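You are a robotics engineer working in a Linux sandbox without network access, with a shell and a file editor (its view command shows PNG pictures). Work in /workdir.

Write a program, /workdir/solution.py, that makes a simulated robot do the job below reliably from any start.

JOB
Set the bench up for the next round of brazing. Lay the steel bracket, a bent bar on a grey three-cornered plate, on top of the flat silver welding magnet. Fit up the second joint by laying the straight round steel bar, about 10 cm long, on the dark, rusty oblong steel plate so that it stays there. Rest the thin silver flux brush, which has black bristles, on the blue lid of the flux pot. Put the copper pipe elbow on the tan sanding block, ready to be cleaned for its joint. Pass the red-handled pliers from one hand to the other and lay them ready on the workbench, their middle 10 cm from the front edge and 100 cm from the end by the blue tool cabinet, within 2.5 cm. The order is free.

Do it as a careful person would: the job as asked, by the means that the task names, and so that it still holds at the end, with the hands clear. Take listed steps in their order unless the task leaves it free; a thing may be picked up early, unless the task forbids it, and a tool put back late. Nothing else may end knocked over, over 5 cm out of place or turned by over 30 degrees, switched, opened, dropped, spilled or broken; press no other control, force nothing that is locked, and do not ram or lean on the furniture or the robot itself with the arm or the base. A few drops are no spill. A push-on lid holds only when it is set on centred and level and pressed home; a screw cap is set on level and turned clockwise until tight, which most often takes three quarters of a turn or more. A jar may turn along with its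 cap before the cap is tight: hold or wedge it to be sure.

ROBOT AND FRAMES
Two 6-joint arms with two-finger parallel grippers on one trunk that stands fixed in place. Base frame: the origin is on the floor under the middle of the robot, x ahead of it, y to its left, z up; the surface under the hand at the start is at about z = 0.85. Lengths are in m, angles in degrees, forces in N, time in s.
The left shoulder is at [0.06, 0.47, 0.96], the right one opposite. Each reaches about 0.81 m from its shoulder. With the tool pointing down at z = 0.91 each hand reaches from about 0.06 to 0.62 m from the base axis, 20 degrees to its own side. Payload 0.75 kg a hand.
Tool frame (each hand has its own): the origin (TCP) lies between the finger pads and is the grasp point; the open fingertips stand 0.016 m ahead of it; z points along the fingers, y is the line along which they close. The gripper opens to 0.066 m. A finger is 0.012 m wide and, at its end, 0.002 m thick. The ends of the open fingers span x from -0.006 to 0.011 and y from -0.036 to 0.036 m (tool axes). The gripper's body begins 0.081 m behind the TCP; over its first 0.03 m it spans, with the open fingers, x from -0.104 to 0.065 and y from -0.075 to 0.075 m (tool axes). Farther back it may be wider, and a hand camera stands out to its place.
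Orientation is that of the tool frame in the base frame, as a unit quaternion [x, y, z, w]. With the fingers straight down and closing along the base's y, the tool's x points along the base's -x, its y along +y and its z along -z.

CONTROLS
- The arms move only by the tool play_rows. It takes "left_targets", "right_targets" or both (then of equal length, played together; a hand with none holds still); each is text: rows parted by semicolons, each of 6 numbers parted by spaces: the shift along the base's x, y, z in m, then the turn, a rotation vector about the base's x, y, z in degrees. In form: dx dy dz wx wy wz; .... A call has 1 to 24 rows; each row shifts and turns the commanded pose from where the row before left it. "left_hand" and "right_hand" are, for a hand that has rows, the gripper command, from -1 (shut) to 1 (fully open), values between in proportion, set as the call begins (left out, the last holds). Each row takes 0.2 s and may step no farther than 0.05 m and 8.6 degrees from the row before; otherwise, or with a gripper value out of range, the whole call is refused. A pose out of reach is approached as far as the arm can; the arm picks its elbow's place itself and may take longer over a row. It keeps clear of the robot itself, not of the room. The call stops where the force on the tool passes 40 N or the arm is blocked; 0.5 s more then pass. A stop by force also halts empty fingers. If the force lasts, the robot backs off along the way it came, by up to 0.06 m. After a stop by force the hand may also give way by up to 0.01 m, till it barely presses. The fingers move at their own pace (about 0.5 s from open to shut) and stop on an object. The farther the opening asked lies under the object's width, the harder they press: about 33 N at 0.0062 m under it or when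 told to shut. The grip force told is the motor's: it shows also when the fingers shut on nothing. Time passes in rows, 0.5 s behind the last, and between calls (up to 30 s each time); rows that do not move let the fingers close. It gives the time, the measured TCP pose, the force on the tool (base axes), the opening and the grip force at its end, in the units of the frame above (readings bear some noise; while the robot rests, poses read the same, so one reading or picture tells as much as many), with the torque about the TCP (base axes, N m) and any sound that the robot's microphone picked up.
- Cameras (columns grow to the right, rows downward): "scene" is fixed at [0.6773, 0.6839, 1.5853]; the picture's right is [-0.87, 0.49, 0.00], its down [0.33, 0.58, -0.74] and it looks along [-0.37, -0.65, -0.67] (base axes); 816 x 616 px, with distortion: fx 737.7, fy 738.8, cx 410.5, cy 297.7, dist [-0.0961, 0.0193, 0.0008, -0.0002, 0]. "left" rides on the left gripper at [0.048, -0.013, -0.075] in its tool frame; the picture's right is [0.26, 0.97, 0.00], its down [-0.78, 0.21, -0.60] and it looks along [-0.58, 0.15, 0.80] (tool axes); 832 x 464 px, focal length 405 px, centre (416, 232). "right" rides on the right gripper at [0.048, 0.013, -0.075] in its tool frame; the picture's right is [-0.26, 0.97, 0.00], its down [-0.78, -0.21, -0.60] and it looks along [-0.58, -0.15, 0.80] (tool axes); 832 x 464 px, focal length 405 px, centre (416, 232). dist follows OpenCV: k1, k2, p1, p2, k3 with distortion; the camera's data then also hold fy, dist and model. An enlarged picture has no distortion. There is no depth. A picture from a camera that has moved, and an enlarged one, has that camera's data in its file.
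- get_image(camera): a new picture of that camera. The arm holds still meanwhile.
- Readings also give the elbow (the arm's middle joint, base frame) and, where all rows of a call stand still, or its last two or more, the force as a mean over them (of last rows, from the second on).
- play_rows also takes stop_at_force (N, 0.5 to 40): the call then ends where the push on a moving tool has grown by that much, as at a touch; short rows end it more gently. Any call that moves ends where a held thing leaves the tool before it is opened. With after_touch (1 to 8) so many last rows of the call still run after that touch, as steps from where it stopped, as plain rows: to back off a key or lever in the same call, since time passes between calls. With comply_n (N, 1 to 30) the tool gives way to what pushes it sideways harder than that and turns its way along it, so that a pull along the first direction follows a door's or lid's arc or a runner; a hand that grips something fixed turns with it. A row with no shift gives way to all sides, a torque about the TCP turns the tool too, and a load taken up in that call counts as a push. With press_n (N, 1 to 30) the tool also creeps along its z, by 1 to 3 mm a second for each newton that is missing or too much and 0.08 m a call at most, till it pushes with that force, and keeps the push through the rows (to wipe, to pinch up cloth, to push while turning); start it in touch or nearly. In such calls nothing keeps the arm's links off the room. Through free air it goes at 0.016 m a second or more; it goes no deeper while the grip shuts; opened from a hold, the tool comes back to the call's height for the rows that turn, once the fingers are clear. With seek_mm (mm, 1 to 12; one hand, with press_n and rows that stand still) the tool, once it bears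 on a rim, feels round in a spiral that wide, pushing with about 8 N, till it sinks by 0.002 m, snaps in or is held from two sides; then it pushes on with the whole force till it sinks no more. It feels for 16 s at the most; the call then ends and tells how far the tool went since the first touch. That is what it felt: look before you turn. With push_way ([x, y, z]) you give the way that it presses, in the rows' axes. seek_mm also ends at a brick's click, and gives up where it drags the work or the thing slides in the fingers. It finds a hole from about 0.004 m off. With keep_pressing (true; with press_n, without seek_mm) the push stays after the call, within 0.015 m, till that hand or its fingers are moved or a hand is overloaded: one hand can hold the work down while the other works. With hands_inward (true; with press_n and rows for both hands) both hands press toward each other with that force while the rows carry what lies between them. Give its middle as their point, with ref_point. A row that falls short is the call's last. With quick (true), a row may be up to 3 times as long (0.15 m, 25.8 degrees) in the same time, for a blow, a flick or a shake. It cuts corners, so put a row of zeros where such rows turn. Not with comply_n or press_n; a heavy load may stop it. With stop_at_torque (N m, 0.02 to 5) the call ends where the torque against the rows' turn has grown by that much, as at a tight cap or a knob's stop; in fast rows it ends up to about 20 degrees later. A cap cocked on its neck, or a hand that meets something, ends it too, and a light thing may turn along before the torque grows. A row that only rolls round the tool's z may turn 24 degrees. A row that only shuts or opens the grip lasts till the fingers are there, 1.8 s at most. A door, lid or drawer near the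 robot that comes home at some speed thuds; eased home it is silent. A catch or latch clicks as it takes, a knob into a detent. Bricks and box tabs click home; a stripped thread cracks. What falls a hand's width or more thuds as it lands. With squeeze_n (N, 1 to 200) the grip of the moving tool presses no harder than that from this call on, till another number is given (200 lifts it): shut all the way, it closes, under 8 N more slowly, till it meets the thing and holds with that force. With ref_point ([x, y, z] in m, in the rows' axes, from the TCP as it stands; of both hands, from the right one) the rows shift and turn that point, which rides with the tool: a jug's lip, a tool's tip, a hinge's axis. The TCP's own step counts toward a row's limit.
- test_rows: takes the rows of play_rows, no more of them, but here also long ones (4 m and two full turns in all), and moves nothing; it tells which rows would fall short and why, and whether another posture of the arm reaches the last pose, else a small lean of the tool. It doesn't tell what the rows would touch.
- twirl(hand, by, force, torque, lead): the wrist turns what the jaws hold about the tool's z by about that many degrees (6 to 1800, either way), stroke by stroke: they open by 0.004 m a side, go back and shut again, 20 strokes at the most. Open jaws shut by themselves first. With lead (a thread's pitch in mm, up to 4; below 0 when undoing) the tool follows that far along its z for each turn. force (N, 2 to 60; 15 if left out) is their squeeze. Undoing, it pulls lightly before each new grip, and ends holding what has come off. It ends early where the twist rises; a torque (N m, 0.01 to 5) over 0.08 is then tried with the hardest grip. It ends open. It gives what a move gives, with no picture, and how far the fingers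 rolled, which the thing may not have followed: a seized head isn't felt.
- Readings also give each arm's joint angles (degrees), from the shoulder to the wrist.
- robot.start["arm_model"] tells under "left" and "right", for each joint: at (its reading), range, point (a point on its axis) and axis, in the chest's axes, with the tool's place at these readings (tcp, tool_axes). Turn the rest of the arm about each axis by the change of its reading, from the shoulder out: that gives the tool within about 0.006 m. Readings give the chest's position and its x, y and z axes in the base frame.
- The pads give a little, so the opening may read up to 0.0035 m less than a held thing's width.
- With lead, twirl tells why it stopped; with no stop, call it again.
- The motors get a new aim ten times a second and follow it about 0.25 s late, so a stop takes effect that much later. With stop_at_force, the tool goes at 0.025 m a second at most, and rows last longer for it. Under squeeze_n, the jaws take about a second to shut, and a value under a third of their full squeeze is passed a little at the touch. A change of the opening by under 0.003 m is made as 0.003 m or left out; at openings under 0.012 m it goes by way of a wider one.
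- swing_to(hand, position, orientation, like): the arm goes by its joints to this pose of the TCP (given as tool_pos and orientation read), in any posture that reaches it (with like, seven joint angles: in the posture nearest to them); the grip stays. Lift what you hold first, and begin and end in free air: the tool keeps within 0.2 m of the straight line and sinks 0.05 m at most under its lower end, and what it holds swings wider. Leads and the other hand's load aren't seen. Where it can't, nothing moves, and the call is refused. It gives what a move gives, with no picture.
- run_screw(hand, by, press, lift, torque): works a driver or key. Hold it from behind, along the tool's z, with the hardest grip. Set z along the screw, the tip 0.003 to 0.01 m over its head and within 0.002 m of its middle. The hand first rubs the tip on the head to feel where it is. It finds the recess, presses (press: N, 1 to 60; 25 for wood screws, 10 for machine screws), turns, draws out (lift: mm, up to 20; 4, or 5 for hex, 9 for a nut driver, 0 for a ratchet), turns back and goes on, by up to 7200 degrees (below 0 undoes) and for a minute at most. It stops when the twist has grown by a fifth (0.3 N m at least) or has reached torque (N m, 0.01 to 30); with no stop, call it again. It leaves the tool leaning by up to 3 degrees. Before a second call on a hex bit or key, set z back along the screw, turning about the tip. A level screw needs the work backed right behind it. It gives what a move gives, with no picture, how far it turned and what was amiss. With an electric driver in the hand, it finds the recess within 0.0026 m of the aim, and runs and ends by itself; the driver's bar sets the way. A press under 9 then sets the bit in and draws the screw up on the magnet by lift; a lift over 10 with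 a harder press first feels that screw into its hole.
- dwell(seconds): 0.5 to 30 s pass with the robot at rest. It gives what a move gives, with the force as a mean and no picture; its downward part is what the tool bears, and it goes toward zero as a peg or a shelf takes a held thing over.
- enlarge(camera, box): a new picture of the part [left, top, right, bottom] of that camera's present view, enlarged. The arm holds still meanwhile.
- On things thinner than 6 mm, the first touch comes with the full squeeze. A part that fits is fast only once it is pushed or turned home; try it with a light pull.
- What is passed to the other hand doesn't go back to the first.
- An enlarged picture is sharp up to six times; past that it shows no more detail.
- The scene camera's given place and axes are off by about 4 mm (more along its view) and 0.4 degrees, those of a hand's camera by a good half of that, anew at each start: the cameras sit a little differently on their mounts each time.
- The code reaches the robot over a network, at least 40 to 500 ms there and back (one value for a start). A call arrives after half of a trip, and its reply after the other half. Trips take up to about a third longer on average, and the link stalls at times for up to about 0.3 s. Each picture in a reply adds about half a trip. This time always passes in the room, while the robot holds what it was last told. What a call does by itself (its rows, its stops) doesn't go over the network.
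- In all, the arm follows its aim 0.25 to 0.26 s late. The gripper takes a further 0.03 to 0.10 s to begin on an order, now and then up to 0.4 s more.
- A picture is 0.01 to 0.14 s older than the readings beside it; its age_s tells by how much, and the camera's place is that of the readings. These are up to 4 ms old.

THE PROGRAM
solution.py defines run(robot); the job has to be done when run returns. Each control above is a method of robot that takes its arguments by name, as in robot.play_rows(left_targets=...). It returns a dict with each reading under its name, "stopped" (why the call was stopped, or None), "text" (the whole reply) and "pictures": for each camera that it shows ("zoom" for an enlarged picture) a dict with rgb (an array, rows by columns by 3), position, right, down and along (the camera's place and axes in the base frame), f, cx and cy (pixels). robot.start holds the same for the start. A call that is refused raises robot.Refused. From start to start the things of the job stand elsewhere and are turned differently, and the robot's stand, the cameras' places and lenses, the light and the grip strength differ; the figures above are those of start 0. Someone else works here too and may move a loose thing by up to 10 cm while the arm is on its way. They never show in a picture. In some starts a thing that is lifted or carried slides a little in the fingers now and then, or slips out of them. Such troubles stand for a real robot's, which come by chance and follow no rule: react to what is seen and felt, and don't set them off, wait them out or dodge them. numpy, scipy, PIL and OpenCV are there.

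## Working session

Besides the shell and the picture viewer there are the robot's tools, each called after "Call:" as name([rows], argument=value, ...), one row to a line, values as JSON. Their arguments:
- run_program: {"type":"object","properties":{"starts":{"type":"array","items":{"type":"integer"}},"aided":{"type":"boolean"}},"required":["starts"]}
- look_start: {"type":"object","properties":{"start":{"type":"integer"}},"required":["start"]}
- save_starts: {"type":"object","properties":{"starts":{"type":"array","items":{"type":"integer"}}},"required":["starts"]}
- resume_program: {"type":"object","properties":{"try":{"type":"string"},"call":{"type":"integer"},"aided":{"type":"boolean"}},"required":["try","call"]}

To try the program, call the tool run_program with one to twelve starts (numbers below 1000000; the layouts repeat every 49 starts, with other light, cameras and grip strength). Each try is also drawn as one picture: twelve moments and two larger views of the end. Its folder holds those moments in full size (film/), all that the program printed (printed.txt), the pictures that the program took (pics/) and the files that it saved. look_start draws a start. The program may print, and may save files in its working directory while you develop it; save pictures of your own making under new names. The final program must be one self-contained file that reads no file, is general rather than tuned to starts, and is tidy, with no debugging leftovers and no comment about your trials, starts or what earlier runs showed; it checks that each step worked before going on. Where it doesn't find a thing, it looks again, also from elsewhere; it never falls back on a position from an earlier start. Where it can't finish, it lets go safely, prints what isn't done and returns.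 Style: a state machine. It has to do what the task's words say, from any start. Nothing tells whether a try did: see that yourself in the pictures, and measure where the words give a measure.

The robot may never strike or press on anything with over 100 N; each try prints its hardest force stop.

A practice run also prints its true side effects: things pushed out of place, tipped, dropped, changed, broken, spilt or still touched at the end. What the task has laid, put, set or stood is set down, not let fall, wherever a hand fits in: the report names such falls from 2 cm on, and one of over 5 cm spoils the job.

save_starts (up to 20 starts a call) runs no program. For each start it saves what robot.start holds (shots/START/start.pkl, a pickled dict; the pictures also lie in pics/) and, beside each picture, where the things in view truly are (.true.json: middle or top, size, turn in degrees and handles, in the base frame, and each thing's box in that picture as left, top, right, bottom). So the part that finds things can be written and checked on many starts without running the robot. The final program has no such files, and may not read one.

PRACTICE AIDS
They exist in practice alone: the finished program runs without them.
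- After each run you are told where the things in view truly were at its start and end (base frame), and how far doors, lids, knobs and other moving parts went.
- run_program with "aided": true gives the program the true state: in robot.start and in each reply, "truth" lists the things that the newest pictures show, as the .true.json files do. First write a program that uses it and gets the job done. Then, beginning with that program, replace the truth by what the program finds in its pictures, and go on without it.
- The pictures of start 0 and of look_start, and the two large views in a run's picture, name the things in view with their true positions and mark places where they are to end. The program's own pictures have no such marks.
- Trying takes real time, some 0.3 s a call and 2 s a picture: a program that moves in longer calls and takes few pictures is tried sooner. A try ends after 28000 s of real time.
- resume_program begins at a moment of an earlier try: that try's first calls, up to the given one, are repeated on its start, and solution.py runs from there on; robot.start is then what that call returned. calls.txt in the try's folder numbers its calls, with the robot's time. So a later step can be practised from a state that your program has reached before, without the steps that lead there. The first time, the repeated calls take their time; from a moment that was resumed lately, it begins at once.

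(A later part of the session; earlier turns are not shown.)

Call:
run_program(starts=[2,3,4,5,6,7,8,12], aided=true)

```text
start 2: the program ran to its end; ended at 836 s after 601 calls; force stops 12, the hardest at 48 N; side effects: none; picture: runs/011_start2/film.png
truly, at the start (base frame, m): brazed steel bracket middle [0.294, -0.035, 0.855], turned 96.0 degrees; welding magnet top top [0.44, -0.055, 0.871], turned -120.0 degrees; round steel bar middle [0.247, 0.426, 0.853], turned 180.0 degrees; rusty steel plate middle [0.43, 0.381, 0.851], turned -11.0 degrees; flux brush middle [0.25, 0.125, 0.854], turned -90.0 degrees; flux pot lid middle [0.38, 0.105, 0.893], turned -90.0 degrees; copper elbow middle [0.491, 0.277, 0.862], turned 10.0 degrees; sanding block middle [0.489, 0.122, 0.865], turned 60.0 degrees; pliers middle [0.431, -0.166, 0.858], turned 0.0 degrees; workbench top top [0.6, -0.05, 0.85], turned -90.0 degrees; welding magnet middle [0.444, -0.058, 0.861], turned -90.0 degrees; flux pot middle [0.38, 0.105, 0.873], turned -90.0 degrees; steel strip middle [0.617, 0.295, 0.915], turned -96.0 degrees; short bar offcut middle [0.595, 0.17, 0.853], turned -28.0 degrees; steel strip middle [0.615, 0.39, 0.915], turned -85.0 degrees; fire brick middle [0.64, 0.345, 0.882], turned -86.0 degrees
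truly, at the end (base frame, m): brazed steel bracket middle [0.45, -0.057, 0.876], turned 11.0 degrees; welding magnet top top [0.44, -0.055, 0.871], turned -120.0 degrees; round steel bar middle [0.249, 0.426, 0.853], turned -175.0 degrees; rusty steel plate middle [0.43, 0.381, 0.851], turned -11.0 degrees; flux brush middle [0.379, 0.103, 0.903], turned -92.0 degrees; flux pot lid middle [0.38, 0.105, 0.893], turned -90.0 degrees; copper elbow middle [0.484, 0.126, 0.892], turned 2.0 degrees; sanding block middle [0.49, 0.121, 0.865], turned 59.0 degrees; pliers middle [0.301, -0.155, 0.858], turned -37.0 degrees; workbench top top [0.6, -0.05, 0.85], turned -90.0 degrees; flux pot middle [0.38, 0.105, 0.873], turned -90.0 degrees; welding magnet middle [0.444, -0.058, 0.861], turned -90.0 degrees
pick: the left arm stopped: stopped in row 1 (left hand): the force on the tool passed its limit at 40 N (the readings are from after the stop); the commanded pose is now the measured one
pick: the left arm stopped: stopped in row 1 (left hand): the force on the tool passed its limit at 40 N (the readings are from after the stop); the commanded pose is now the measured one
pick: the left arm stopped: stopped in row 1 (left hand): the force on the tool passed its limit at 40 N (the readings are from after the stop); the commanded pose is now the measured one
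pick: the left arm stopped: stopped in row 1 (left hand): the force on the tool passed its limit at 45 N (the readings are from after the stop); the commanded pose is now the measured one
pick: the left arm stopped: stopped in row 1 (left hand): the force on the tool passed its limit at 42 N (the readings are from after the stop); the commanded pose is now the measured one
pick: the left arm stopped: stopped in row 1 (left hand): the force on the tool passed its limit at 44 N (the readings are from after the stop); the commanded pose is now the measured one
pick: the left arm stopped: stopped in row 1 (left hand): the force on the tool passed its limit at 40 N (the readings are from after the stop); the commanded pose is now the measured one
pick: the left arm stopped: stopped in row 1 (left hand): the force on the tool passed its limit at 40 N (the readings are from after the stop); the commanded pose is now the measured one
pick: the left arm stopped: stopped in row 1 (left hand): the force on the tool passed its limit at 48 N (the readings are from after the stop); the commanded pose is now the measured one
pick: the left arm stopped: stopped in row 1 (left hand): the force on the tool passed its limit at 44 N (the readings are from after the stop); the commanded pose is now the measured one
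pick: the left arm stopped: stopped in row 1 (left hand): the force on the tool passed its limit at 40 N (the readings are from after the stop); the commanded pose is now the measured one
pick: the left arm stopped: stopped in row 1 (left hand): the force on the tool passed its limit at 46 N (the readings are from after the stop); the commanded pose is now the measured one
Not done: round bar
goal [ 0.3   -0.157  0.85 ] calls 601

start 3: the program ran to its end; ended at 529 s after 300 calls; force stops 1, the hardest at 40 N; side effects: none; picture: runs/011_start3/film.png
truly, at the start (base frame, m): brazed steel bracket middle [0.277, -0.261, 0.855], turned 164.0 degrees; welding magnet top top [0.44, -0.251, 0.871], turned -120.0 degrees; round steel bar middle [0.282, 0.172, 0.853], turned -11.0 degrees; rusty steel plate middle [0.344, 0.096, 0.851], turned -106.0 degrees; flux brush middle [0.251, -0.09, 0.854], turned 136.0 degrees; flux pot lid middle [0.38, -0.091, 0.893], turned -90.0 degrees; copper elbow middle [0.528, 0.048, 0.862], turned -93.0 degrees; sanding block middle [0.499, -0.055, 0.865], turned -63.0 degrees; pliers middle [0.293, -0.494, 0.858], turned 0.0 degrees; workbench top top [0.6, -0.15, 0.85], turned -90.0 degrees; flux pot middle [0.38, -0.091, 0.873], turned -90.0 degrees; welding magnet middle [0.444, -0.254, 0.861], turned -90.0 degrees; short bar offcut middle [0.595, -0.026, 0.853], turned -28.0 degrees; steel strip middle [0.617, 0.099, 0.915], turned -96.0 degrees; steel strip middle [0.615, 0.194, 0.915], turned -85.0 degrees; fire brick middle [0.64, 0.149, 0.882], turned -86.0 degrees
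truly, at the end (base frame, m): brazed steel bracket middle [0.438, -0.26, 0.876], turned -99.0 degrees; welding magnet top top [0.44, -0.251, 0.871], turned -120.0 degrees; round steel bar middle [0.349, 0.1, 0.856], turned 33.0 degrees; rusty steel plate middle [0.344, 0.096, 0.851], turned -106.0 degrees; flux brush middle [0.381, -0.088, 0.903], turned 139.0 degrees; flux pot lid middle [0.381, -0.089, 0.893], turned -90.0 degrees; copper elbow middle [0.503, -0.056, 0.892], turned -65.0 degrees; sanding block middle [0.5, -0.056, 0.865], turned -63.0 degrees; pliers middle [0.303, -0.249, 0.858], turned -58.0 degrees; workbench top top [0.6, -0.15, 0.85], turned -90.0 degrees; flux pot middle [0.381, -0.089, 0.873], turned -90.0 degrees; welding magnet middle [0.444, -0.254, 0.861], turned -90.0 degrees
truly, parts that move: vice jaw slides from 0 (shut) to 80 (open) mm: 0 at the start, 0 to 0 on the way, 0 at the end; vice screw bar turns from 0 (shut) to 200 (open) degrees: 0 at the start, 0 to 0 on the way, 0 at the end
pick: the right arm stopped: stopped in row 1 (right hand): the force on the tool passed its limit at 40 N (the readings are from after the stop); the commanded pose is now the measured one
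pick: the fingers closed to 23 mm, not on the copper elbow
The bench is set up.
goal [ 0.307  -0.2537  0.85  ] calls 300

start 4: the program ran to its end; ended at 317 s after 227 calls; force stops 0; side effects: none; picture: runs/011_start4/film.png
truly, at the start (base frame, m): brazed steel bracket middle [0.278, -0.228, 0.855], turned 27.0 degrees; welding magnet top top [0.44, -0.208, 0.871], turned -120.0 degrees; round steel bar middle [0.275, 0.127, 0.853], turned -110.0 degrees; rusty steel plate middle [0.419, 0.123, 0.851], turned 96.0 degrees; flux brush middle [0.242, -0.029, 0.854], turned -105.0 degrees; flux pot lid middle [0.38, -0.048, 0.893], turned -90.0 degrees; copper elbow middle [0.387, 0.023, 0.862], turned 91.0 degrees; sanding block middle [0.495, -0.043, 0.865], turned -111.0 degrees; pliers middle [0.458, -0.35, 0.858], turned 0.0 degrees; workbench top top [0.6, -0.1, 0.85], turned -90.0 degrees; flux pot middle [0.38, -0.048, 0.873], turned -90.0 degrees; welding magnet middle [0.444, -0.211, 0.861], turned -90.0 degrees; short bar offcut middle [0.595, 0.017, 0.853], turned -28.0 degrees; steel strip middle [0.617, 0.142, 0.915], turned -96.0 degrees; steel strip middle [0.615, 0.237, 0.915], turned -85.0 degrees; fire brick middle [0.64, 0.192, 0.882], turned -86.0 degrees
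truly, at the end (base frame, m): brazed steel bracket middle [0.44, -0.217, 0.876], turned -99.0 degrees; welding magnet top top [0.44, -0.208, 0.871], turned -120.0 degrees; round steel bar middle [0.419, 0.123, 0.856], turned -113.0 degrees; rusty steel plate middle [0.419, 0.123, 0.851], turned 96.0 degrees; flux brush middle [0.376, -0.054, 0.903], turned -101.0 degrees; flux pot lid middle [0.38, -0.048, 0.893], turned -90.0 degrees; copper elbow middle [0.496, -0.043, 0.892], turned 39.0 degrees; sanding block middle [0.495, -0.044, 0.865], turned -111.0 degrees; pliers middle [0.299, -0.203, 0.858], turned -50.0 degrees; workbench top top [0.6, -0.1, 0.85], turned -90.0 degrees; welding magnet middle [0.444, -0.211, 0.861], turned -90.0 degrees; flux pot middle [0.38, -0.048, 0.873], turned -90.0 degrees
The bench is set up.
goal [ 0.306  -0.2103  0.85  ] calls 227

start 5: the program ran to its end; ended at 1326 s after 741 calls; force stops 0; side effects: welding magnet was pushed out of place; picture: runs/011_start5/film.png
truly, at the start (base frame, m): brazed steel bracket middle [0.266, -0.101, 0.855], turned -123.0 degrees; welding magnet top top [0.44, -0.088, 0.871], turned -120.0 degrees; round steel bar middle [0.376, 0.179, 0.853], turned -22.0 degrees; rusty steel plate middle [0.432, 0.319, 0.851], turned 86.0 degrees; flux brush middle [0.255, 0.057, 0.854], turned -34.0 degrees; flux pot lid middle [0.38, 0.072, 0.893], turned -90.0 degrees; copper elbow middle [0.522, 0.215, 0.862], turned -52.0 degrees; sanding block middle [0.492, 0.046, 0.865], turned -165.0 degrees; pliers middle [0.455, -0.313, 0.858], turned 0.0 degrees; workbench top top [0.6, -0.1, 0.85], turned -90.0 degrees; flux pot middle [0.38, 0.072, 0.873], turned -90.0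 degrees; welding magnet middle [0.444, -0.091, 0.861], turned -90.0 degrees; short bar offcut middle [0.595, 0.137, 0.853], turned -28.0 degrees; steel strip middle [0.617, 0.262, 0.915], turned -96.0 degrees; steel strip middle [0.615, 0.357, 0.915], turned -85.0 degrees; fire brick middle [0.64, 0.312, 0.882], turned -86.0 degrees
truly, at the end (base frame, m): brazed steel bracket middle [0.491, -0.025, 0.872], turned -67.0 degrees; welding magnet top top [0.527, -0.028, 0.871], turned -95.0 degrees; round steel bar middle [0.432, 0.319, 0.856], turned -54.0 degrees; rusty steel plate middle [0.432, 0.319, 0.851], turned 86.0 degrees; flux brush middle [0.383, 0.073, 0.903], turned -81.0 degrees; flux pot lid middle [0.38, 0.072, 0.893], turned -90.0 degrees; copper elbow middle [0.486, 0.073, 0.892], turned -30.0 degrees; sanding block middle [0.483, 0.07, 0.865], turned -166.0 degrees; pliers middle [0.485, -0.34, 0.858], turned 25.0 degrees; workbench top top [0.6, -0.1, 0.85], turned -90.0 degrees; flux pot middle [0.38, 0.072, 0.873], turned -90.0 degrees
truly, parts that move: gas knob turns from 0 (shut) to 180 (open) degrees: 0 at the start, 0 to 0 on the way, 0 at the end
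deliver: the welding magnet cannot be reached with this grasp
set_down: the right arm stopped: stopped in row 2 (right hand): the held thing left the tool; the commanded pose is now the measured one
deliver: the right arm stopped: stopped in row 9 (right hand): the held thing left the tool; the commanded pose is now the measured one
deliver: the left arm stopped: stopped in row 2 (left hand): the held thing left the tool; the commanded pose is now the measured one
hand_over: the left hand has not got the pliers
hand_over: the left hand has not got the pliers
hand_over: the left hand has not got the pliers
hand_over: the left hand has not got the pliers
hand_over: the right arm stopped: stopped in row 3 (right hand): the held thing left the tool; the commanded pose is now the measured one
hand_over: the left hand has not got the pliers
hand_over: the left hand has not got the pliers
hand_over: the left hand has not got the pliers
hand_over: the left hand has not got the pliers
hand_over: the left hand has not got the pliers
hand_over: the left hand has not got the pliers
Not done: bracket, pliers
goal [ 0.3    -0.2051  0.85  ] calls 741

start 6: the program ran to its end; ended at 396 s after 235 calls; force stops 0; side effects: none; picture: runs/011_start6/film.png
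truly, at the start (base frame, m): brazed steel bracket middle [0.347, -0.048, 0.855], turned -37.0 degrees; welding magnet top top [0.62, -0.01, 0.871], turned -120.0 degrees; round steel bar middle [0.375, 0.255, 0.853], turned 164.0 degrees; rusty steel plate middle [0.431, 0.371, 0.851], turned -6.0 degrees; flux brush middle [0.466, 0.18, 0.854], turned -75.0 degrees; flux pot lid middle [0.56, 0.15, 0.893], turned -90.0 degrees; copper elbow middle [0.662, 0.328, 0.862], turned 98.0 degrees; sanding block middle [0.69, 0.15, 0.865], turned 0.0 degrees; pliers middle [0.701, -0.154, 0.858], turned 0.0 degrees; workbench top top [0.65, 0.05, 0.85], turned -90.0 degrees; flux pot middle [0.56, 0.15, 0.873], turned -90.0 degrees; welding magnet middle [0.624, -0.013, 0.861], turned -90.0 degrees
truly, at the end (base frame, m): brazed steel bracket middle [0.615, -0.008, 0.876], turned -138.0 degrees; welding magnet top top [0.62, -0.01, 0.871], turned -120.0 degrees; round steel bar middle [0.433, 0.374, 0.856], turned 144.0 degrees; rusty steel plate middle [0.432, 0.371, 0.851], turned -6.0 degrees; flux brush middle [0.563, 0.152, 0.903], turned -65.0 degrees; flux pot lid middle [0.561, 0.149, 0.893], turned -90.0 degrees; copper elbow middle [0.696, 0.147, 0.893], turned 49.0 degrees; sanding block middle [0.692, 0.149, 0.865], turned 0.0 degrees; pliers middle [0.356, -0.058, 0.858], turned 82.0 degrees; workbench top top [0.65, 0.05, 0.85], turned -90.0 degrees; vice screw bar middle [0.185, -0.67, 0.896], turned to 0.0 degrees (shut 0.0, open 200.0)
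truly, parts that move: vice screw bar turns from 0 (shut) to 200 (open) degrees: 0 at the start, 0 to 0 on the way, 0 at the end; vice jaw slides from 0 (shut) to 80 (open) mm: 0 at the start, 0 to 0 on the way, 0 at the end; gas knob turns from 0 (shut) to 180 (open) degrees: 0 at the start, 0 to 0 on the way, 0 at the end
The bench is set up.
goal [ 0.357  -0.0536  0.85  ] calls 235

start 7: the program ran to its end; ended at 693 s after 403 calls; force stops 4, the hardest at 40 N; side effects: none; picture: runs/011_start7/film.png
truly, at the start (base frame, m): brazed steel bracket middle [0.307, -0.148, 0.855], turned -81.0 degrees; welding magnet top top [0.44, -0.061, 0.871], turned -120.0 degrees; round steel bar middle [0.353, 0.366, 0.853], turned -137.0 degrees; rusty steel plate middle [0.42, 0.257, 0.851], turned 173.0 degrees; flux brush middle [0.25, 0.119, 0.854], turned -90.0 degrees; flux pot lid middle [0.38, 0.099, 0.893], turned -90.0 degrees; copper elbow middle [0.533, 0.241, 0.862], turned 170.0 degrees; sanding block middle [0.484, 0.078, 0.865], turned -96.0 degrees; pliers middle [0.453, -0.35, 0.858], turned 0.0 degrees; workbench top top [0.6, -0.1, 0.85], turned -90.0 degrees; steel strip middle [0.617, 0.289, 0.915], turned -96.0 degrees; steel strip middle [0.615, 0.384, 0.915], turned -85.0 degrees; fire brick middle [0.64, 0.339, 0.882], turned -86.0 degrees; flux pot middle [0.38, 0.099, 0.873], turned -90.0 degrees; short bar offcut middle [0.595, 0.164, 0.853], turned -28.0 degrees; brass brazing rod middle [0.682, 0.344, 0.915], turned -86.0 degrees
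truly, at the end (base frame, m): brazed steel bracket middle [0.428, -0.067, 0.876], turned -99.0 degrees; welding magnet top top [0.44, -0.061, 0.871], turned -120.0 degrees; round steel bar middle [0.418, 0.255, 0.856], turned -146.0 degrees; rusty steel plate middle [0.42, 0.257, 0.851], turned 173.0 degrees; flux brush middle [0.381, 0.097, 0.903], turned -90.0 degrees; flux pot lid middle [0.38, 0.099, 0.893], turned -90.0 degrees; copper elbow middle [0.49, 0.072, 0.892], turned 47.0 degrees; sanding block middle [0.485, 0.077, 0.865], turned -96.0 degrees; pliers middle [0.305, -0.205, 0.858], turned -48.0 degrees; workbench top top [0.6, -0.1, 0.85], turned -90.0 degrees; flux pot middle [0.38, 0.099, 0.873], turned -90.0 degrees; welding magnet middle [0.444, -0.064, 0.861], turned -90.0 degrees
truly, parts that move: gas knob turns from 0 (shut) to 180 (open) degrees: 0 at the start, 0 to 0 on the way, 0 at the end
pick: the right arm stopped: stopped in row 1 (right hand): the force on the tool passed its limit at 40 N (the readings are from after the stop); the commanded pose is now the measured one
pick: the right arm stopped: stopped in row 1 (right hand): the force on the tool passed its limit at 40 N (the readings are from after the stop); the commanded pose is now the measured one
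pick: the right arm stopped: stopped in row 1 (right hand): the force on the tool passed its limit at 40 N (the readings are from after the stop); the commanded pose is now the measured one
pick: the right arm stopped: stopped in row 1 (right hand): the force on the tool passed its limit at 40 N (the readings are from after the stop); the commanded pose is now the measured one
hand_over: the left hand has not got the pliers
hand_over: the right arm stopped: stopped in row 3 (right hand): the held thing left the tool; the commanded pose is now the measured one
set_down: the left hand did not meet the surface where it should
The bench is set up.
goal [ 0.309  -0.2036  0.85  ] calls 403

start 8: the program ran to its end; ended at 735 s after 455 calls; force stops 12, the hardest at 57 N; side effects: none; picture: runs/011_start8/film.png
truly, at the start (base frame, m): brazed steel bracket middle [0.257, -0.071, 0.855], turned -71.0 degrees; welding magnet top top [0.539, -0.06, 0.871], turned -120.0 degrees; round steel bar middle [0.269, 0.313, 0.853], turned 82.0 degrees; rusty steel plate middle [0.451, 0.29, 0.851], turned -170.0 degrees; flux brush middle [0.238, 0.097, 0.854], turned 61.0 degrees; flux pot lid middle [0.479, 0.1, 0.893], turned -90.0 degrees; copper elbow middle [0.625, 0.185, 0.862], turned 55.0 degrees; sanding block middle [0.609, 0.1, 0.865], turned 0.0 degrees; pliers middle [0.627, -0.196, 0.858], turned 0.0 degrees; workbench top top [0.6, 0.0, 0.85], turned -90.0 degrees; flux pot middle [0.479, 0.1, 0.873], turned -90.0 degrees; welding magnet middle [0.543, -0.063, 0.861], turned -90.0 degrees; short bar offcut middle [0.694, 0.165, 0.853], turned -28.0 degrees; steel strip middle [0.716, 0.29, 0.915], turned -96.0 degrees; gas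 knob middle [0.658, -0.363, 1.18], turned to 0.0 degrees (shut 0.0, open 180.0); gas cylinder middle [0.67, -0.4, 0.988], turned 18.0 degrees
truly, at the end (base frame, m): brazed steel bracket middle [0.533, -0.065, 0.876], turned -109.0 degrees; welding magnet top top [0.539, -0.06, 0.871], turned -120.0 degrees; round steel bar middle [0.206, 0.264, 0.853], turned 83.0 degrees; rusty steel plate middle [0.451, 0.29, 0.851], turned -170.0 degrees; flux brush middle [0.483, 0.099, 0.903], turned 96.0 degrees; flux pot lid middle [0.479, 0.1, 0.893], turned -90.0 degrees; copper elbow middle [0.61, 0.097, 0.893], turned 76.0 degrees; sanding block middle [0.609, 0.1, 0.865], turned 0.0 degrees; pliers middle [0.308, -0.109, 0.858], turned 62.0 degrees; workbench top top [0.6, 0.0, 0.85], turned -90.0 degrees; flux pot middle [0.479, 0.1, 0.873], turned -90.0 degrees
truly, parts that move: gas knob turns from 0 (shut) to 180 (open) degrees: 0 at the start, 0 to 0 on the way, 0 at the end; igniter button slides from 0 (shut) to 6 (open) mm: -0 at the start, -0 to -0 on the way, -0 at the end
pick: the left arm stopped: stopped in row 1 (left hand): the force on the tool passed its limit at 43 N (the readings are from after the stop); the commanded pose is now the measured one
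pick: the left arm stopped: stopped in row 1 (left hand): the force on the tool passed its limit at 44 N (the readings are from after the stop); the commanded pose is now the measured one
pick: the left arm stopped: stopped in row 1 (left hand): the force on the tool passed its limit at 40 N (the readings are from after the stop); the commanded pose is now the measured one
pick: the left arm stopped: stopped in row 1 (left hand): the force on the tool passed its limit at 57 N (the readings are from after the stop); the commanded pose is now the measured one
pick: the left arm stopped: stopped in row 1 (left hand): the force on the tool passed its limit at 46 N (the readings are from after the stop); the commanded pose is now the measured one
recover: the left arm stopped: stopped in row 1 (left hand): the force on the tool passed its limit at 40 N (the readings are from after the stop); the commanded pose is now the measured one
pick: the left arm stopped: stopped in row 1 (left hand): the force on the tool passed its limit at 47 N (the readings are from after the stop); the commanded pose is now the measured one
pick: the fingers closed to 17 mm, not on the round bar
pick: the left arm stopped: stopped in row 1 (left hand): the force on the tool passed its limit at 51 N (the readings are from after the stop); the commanded pose is now the measured one
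pick: the left arm stopped: stopped in row 1 (left hand): the force on the tool passed its limit at 40 N (the readings are from after the stop); the commanded pose is now the measured one
pick: the fingers closed to 16 mm, not on the round bar
pick: the left arm stopped: stopped in row 1 (left hand): the force on the tool passed its limit at 50 N (the readings are from after the stop); the commanded pose is now the measured one
pick: the left arm stopped: stopped in row 1 (left hand): the force on the tool passed its limit at 41 N (the readings are from after the stop); the commanded pose is now the measured one
pick: the left arm stopped: stopped in row 1 (left hand): the force on the tool passed its limit at 40 N (the readings are from after the stop); the commanded pose is now the measured one
Not done: round bar
goal [ 0.304  -0.1007  0.85  ] calls 455

start 12: the program ran to its end; ended at 423 s after 277 calls; force stops 0; side effects: none; picture: runs/011_start12/film.png
truly, at the start (base frame, m): brazed steel bracket middle [0.389, -0.281, 0.855], turned 143.0 degrees; welding magnet top top [0.557, -0.21, 0.871], turned -120.0 degrees; round steel bar middle [0.365, 0.088, 0.853], turned -167.0 degrees; rusty steel plate middle [0.464, 0.153, 0.851], turned 11.0 degrees; flux brush middle [0.39, -0.027, 0.854], turned -114.0 degrees; flux pot lid middle [0.497, -0.05, 0.893], turned -90.0 degrees; copper elbow middle [0.645, 0.138, 0.862], turned -69.0 degrees; sanding block middle [0.627, -0.05, 0.865], turned 0.0 degrees; pliers middle [0.653, -0.339, 0.858], turned 0.0 degrees; workbench top top [0.6, -0.15, 0.85], turned -90.0 degrees; flux pot middle [0.497, -0.05, 0.873], turned -90.0 degrees; welding magnet middle [0.561, -0.213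, 0.861], turned -90.0 degrees; steel strip middle [0.734, 0.14, 0.915], turned -96.0 degrees; short bar offcut middle [0.712, 0.015, 0.853], turned -28.0 degrees; steel strip middle [0.732, 0.235, 0.915], turned -85.0 degrees; gas knob middle [0.658, -0.513, 1.18], turned to 0.0 degrees (shut 0.0, open 180.0)
truly, at the end (base frame, m): brazed steel bracket middle [0.553, -0.214, 0.876], turned -99.0 degrees; welding magnet top top [0.557, -0.21, 0.871], turned -120.0 degrees; round steel bar middle [0.463, 0.15, 0.856], turned -139.0 degrees; rusty steel plate middle [0.464, 0.153, 0.851], turned 11.0 degrees; flux brush middle [0.495, -0.054, 0.903], turned -122.0 degrees; flux pot lid middle [0.497, -0.05, 0.893], turned -90.0 degrees; copper elbow middle [0.63, -0.054, 0.892], turned 134.0 degrees; sanding block middle [0.627, -0.05, 0.865], turned 0.0 degrees; pliers middle [0.304, -0.249, 0.858], turned 101.0 degrees; workbench top top [0.6, -0.15, 0.85], turned -90.0 degrees
truly, parts that move: gas knob turns from 0 (shut) to 180 (open) degrees: 0 at the start, 0 to 0 on the way, 0 at the end
pick: the fingers closed to 0 mm, not on the round bar
The bench is set up.
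goal [ 0.301  -0.2401  0.85  ] calls 277
```

```bash
cd /workdir; cp runs/011_start2/solution.py /tmp/sol011.py; for s in 2 8 3 7; do echo START $s; grep -v "reg doubt\|learn\|again\|search" runs/011_start$s/log.txt | grep -m1 -B5 "MISHAP" | cut -c1-120; n=$(grep -m1 MISHAP runs/011_start$s/log.txt | cut -d'|' -f1); python3 tools/calls.py runs/011_start$s $((n-7)) $((n+1)) | cut -c1-150; done
```

```text
START 2
59| == approach t=99 cpu=42
62|  follow round bar moved 3.8 (247.8 425.5 0.0 y-0)
62| == pick t=115 cpu=43
65|  follow round bar moved 0.5 (247.3 425.5 0.0 y-0)
74|  touch l off 1.5 -0.6 -6.4 / 0.2 -0.1 -0.1 F [-0.9, 0.2, 29.9] calls 9
75| !! MISHAP the left arm stopped: stopped in row 1 (left hand): the force on the tool passed its limit at 40 N (the re
68 l n1 ask -0 0 -6 got 0.1 -0.3 -5.9 z24.2 lag -0 1 -0 ql 0.3 0.0 0.1 -0.2 -0.1 0.5 F 1 1 8 sp 0.223/0.223 w26.0 
69 l n2 ask 0 1 -2 got 0.9 0.7 -1.5 z22.7 lag -1 1 -1 ql 0.4 0.0 0.2 -0.2 -0.1 0.4 F 0 -1 9 sp 0.223/0.222 w26.0 
70 l n2 ask -0 -1 -2 got 0.0 -0.1 -2.2 z20.5 lag -1 0 -1 ql 0.1 -0.0 0.2 -0.2 -0.1 0.4 F 1 2 9 sp 0.222/0.221 w26.0 
71 l n1 ask -0 0 -2 got -0.3 -0.2 -2.0 z18.5 lag -1 0 -1 ql 0.2 0.0 0.1 -0.2 -0.1 0.5 F 0 -0 8 sp 0.220/0.220 w26.0 
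72 l n1 ask -0 0 -2 got 0.6 -0.2 -1.4 z17.1 lag -1 1 -1 ql 0.2 0.0 0.3 -0.2 -0.2 0.4 F 1 0 8 sp 0.220/0.219 w26.0 
73 l n1 ask -0 0 -2 got 0.0 0.1 -1.0 z16.1 lag -1 0 -2 ql 0.2 0.3 0.3 -0.2 -0.4 0.4 F 2 -1 18 sp 0.219/0.218 w25.7 
74 l n1 ask 0 0 -2 got 0.1 0.1 -0.1 z16.0 lag -1 0 -4 ql 0.2 0.6 0.5 -0.2 -0.9 0.4 F -1 0 30 sp 0.219/0.217 w25.7 
75 l n3 ask 0 0 0 got -0.3 -1.5 0.2 z16.2 lag 0 0 0 ql 0.0 0.0 0.0 0.0 0.0 0.0 F -2 -3 3 sp 0.219/0.219 w9.6 stopped in row 1 (left hand): the force o
76 l n3 ask 0 0 0 got 0.0 -0.9 0.2 z16.4 lag 0 1 -0 ql 0.0 0.0 0.0 0.3 -0.0 -0.2 F -1 -3 1 sp 0.219/0.219 w29.6 
START 8
53| == approach t=95 cpu=33
56|  follow round bar moved 0.9 (270.3 315.2 0.0 y82)
56| == pick t=104 cpu=33
59|  follow round bar moved 0.0 (270.3 315.2 0.0 y82)
65|  touch l off -0.4 0.6 0.3 / -0.4 -0.3 -0.0 F [1.0, 3.9, 34.3] calls 6
66| !! MISHAP the left arm stopped: stopped in row 1 (left hand): the force on the tool passed its limit at 43 N (the re
59 get_image left
60 l n4 ask 0 0 -14 got 1.3 0.7 -12.7 z37.4 lag -1 1 -2 ql 0.1 -0.1 0.5 -0.3 -0.6 0.5 F 0 1 8 sp 0.286/0.284 w26.0 
61 l n4 ask -1 0 -13 got -0.8 -0.1 -12.5 z24.9 lag -1 1 -2 ql 0.0 0.2 0.3 0.0 -0.4 0.1 F 1 -2 8 sp 0.279/0.277 w26.0 
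62 l n1 ask -0 0 -6 got -0.8 0.5 -6.2 z18.7 lag 0 0 -2 ql 0.0 0.3 0.2 -0.0 -0.6 0.2 F 1 -1 8 sp 0.276/0.275 w26.0 
63 l n1 ask -0 0 -2 got 0.2 0.2 -2.2 z16.5 lag -0 0 -2 ql -0.0 0.3 0.1 0.0 -0.4 0.2 F 1 1 11 sp 0.274/0.274 w26.0 
64 l n1 ask 0 0 -2 got 0.2 0.1 -0.1 z16.4 lag -0 0 -4 ql -0.0 0.6 0.3 0.0 -0.8 0.1 F 2 -2 26 sp 0.274/0.273 w26.0 
65 l n2 ask -1 -1 -2 got 0.5 -0.2 0.3 z16.7 lag -2 -1 -6 ql -0.4 1.0 0.4 -0.1 -1.1 0.2 F 1 4 34 sp 0.274/0.272 w27.2 
66 l n3 ask 0 0 0 got -2.9 0.8 0.0 z16.7 lag 0 0 0 ql 0.0 0.0 0.0 0.0 0.0 0.0 F 3 -2 6 sp 0.274/0.274 w24.3 stopped in row 1 (left hand): the force on
67 l n3 ask 0 0 0 got 1.4 -0.9 -0.1 z16.6 lag -1 1 0 ql 0.0 -0.1 0.1 -0.1 0.4 0.2 F 5 -4 3 sp 0.275/0.274 w43.9 
START 3
17| == approach t=37 cpu=22
22|  follow bracket moved 1.7 (281.9 -264.1 0.0 y165)
22| == pick t=56 cpu=24
25|  follow bracket moved 1.3 (281.3 -264.1 0.0 y164)
32|  touch r off 1.9 0.9 -2.6 / 0.2 0.0 -0.7 F [3.2, 3.8, 16.2] calls 7
33| !! MISHAP the right arm stopped: stopped in row 1 (right hand): the force on the tool passed its limit at 40 N (the 
26 r n4 ask -1 -0 -14 got -1.6 -0.1 -13.5 z39.8 lag -1 1 1 ql 0.1 -0.3 0.0 0.1 0.0 0.4 F 2 2 7 sp 0.352/0.351 w23.6 
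27 r n4 ask 3 -2 -13 got 1.9 -1.2 -12.7 z27.1 lag -0 0 1 ql -0.0 -0.3 0.2 0.2 -0.2 0.1 F 0 2 7 sp 0.347/0.346 w23.6 
28 r n1 ask 0 -0 -6 got 0.6 0.2 -4.8 z22.3 lag -1 -0 -0 ql -0.0 -0.3 0.5 0.3 -0.6 0.1 F 2 2 7 sp 0.346/0.344 w23.6 
29 r n1 ask 0 0 -2 got 0.2 0.3 -1.8 z20.5 lag -1 -0 -0 ql -0.1 -0.3 0.6 0.3 -0.7 0.1 F 2 2 7 sp 0.346/0.344 w23.6 
30 r n1 ask 0 0 -2 got 0.0 0.0 -2.8 z17.7 lag -1 -0 0 ql -0.1 -0.4 0.5 0.3 -0.5 0.1 F 2 2 8 sp 0.345/0.343 w23.6 
31 r n1 ask 0 0 -2 got 0.4 0.5 -1.4 z16.3 lag -1 -1 -0 ql -0.1 -0.4 0.6 0.3 -0.5 0.0 F 1 0 14 sp 0.345/0.342 w23.2 
32 r n1 ask 0 0 -2 got 0.1 0.5 0.0 z16.3 lag -2 -1 -2 ql 0.0 -0.1 0.6 -0.0 -0.6 0.3 F 3 4 16 sp 0.344/0.342 w23.9 
33 r n3 ask 0 0 0 got 0.2 -2.4 0.0 z16.3 lag 0 0 0 ql 0.0 0.0 0.0 0.0 0.0 0.0 F -5 -5 -2 sp 0.344/0.344 w15.2 stopped in row 1 (right hand): the force
34 r n3 ask 0 0 0 got -0.2 0.4 0.1 z16.4 lag 0 -0 -0 ql -0.0 0.0 -0.0 -0.1 0.1 -0.2 F 1 0 1 sp 0.344/0.344 w34.8 
START 7
17| == approach t=38 cpu=28
21|  follow bracket moved 0.4 (314.6 -148.1 0.0 y-82)
21| == pick t=57 cpu=29
24|  follow bracket moved 1.5 (314.4 -148.9 0.0 y-82)
30|  touch r off 0.0 -0.9 -0.4 / 0.1 -0.5 -0.1 F [0.7, 5.6, 17.4] calls 6
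31| !! MISHAP the right arm stopped: stopped in row 1 (right hand): the force on the tool passed its limit at 40 N (the 
24 get_image right
25 r n4 ask -1 0 -14 got -0.1 1.3 -14.1 z35.9 lag -0 -1 1 ql -0.0 -0.5 0.5 0.1 -0.4 0.1 F 2 4 7 sp 0.414/0.412 w24.2 
26 r n4 ask -1 -1 -12 got -1.1 -1.7 -10.8 z25.1 lag -0 0 -0 ql -0.0 -0.3 0.4 0.2 -0.6 0.0 F 4 3 6 sp 0.409/0.407 w24.2 
27 r n1 ask -0 -0 -7 got -0.2 0.1 -7.4 z17.7 lag -0 -0 -0 ql -0.1 -0.3 0.4 0.2 -0.6 -0.1 F 3 3 7 sp 0.407/0.405 w24.2 
28 r n1 ask -0 0 -2 got -0.2 0.0 -2.2 z15.5 lag -0 0 0 ql -0.1 -0.1 0.2 0.2 -0.3 -0.0 F 2 4 6 sp 0.406/0.405 w24.2 
29 r n1 ask -0 -1 -2 got 0.2 0.1 -0.1 z15.4 lag -1 -1 -2 ql -0.1 0.1 0.4 0.3 -0.5 -0.1 F 5 8 16 sp 0.405/0.404 w24.5 
30 r n2 ask 3 -1 -2 got 0.0 0.0 0.0 z15.4 lag 2 -2 -4 ql -0.5 0.4 0.3 0.2 -0.6 0.0 F 1 6 17 sp 0.405/0.404 w24.8 
31 r n3 ask 0 0 0 got -2.1 -2.0 -0.1 z15.3 lag 0 0 0 ql 0.0 0.0 0.0 0.0 0.0 0.0 F -4 -6 -1 sp 0.404/0.404 w11.8 stopped in row 1 (right hand): the for
32 r n3 ask 0 0 0 got 0.0 0.1 0.3 z15.6 lag 0 -0 -0 ql -0.0 -0.0 0.1 -0.0 -0.2 0.0 F -3 -5 -2 sp 0.404/0.404 w31.6 
```

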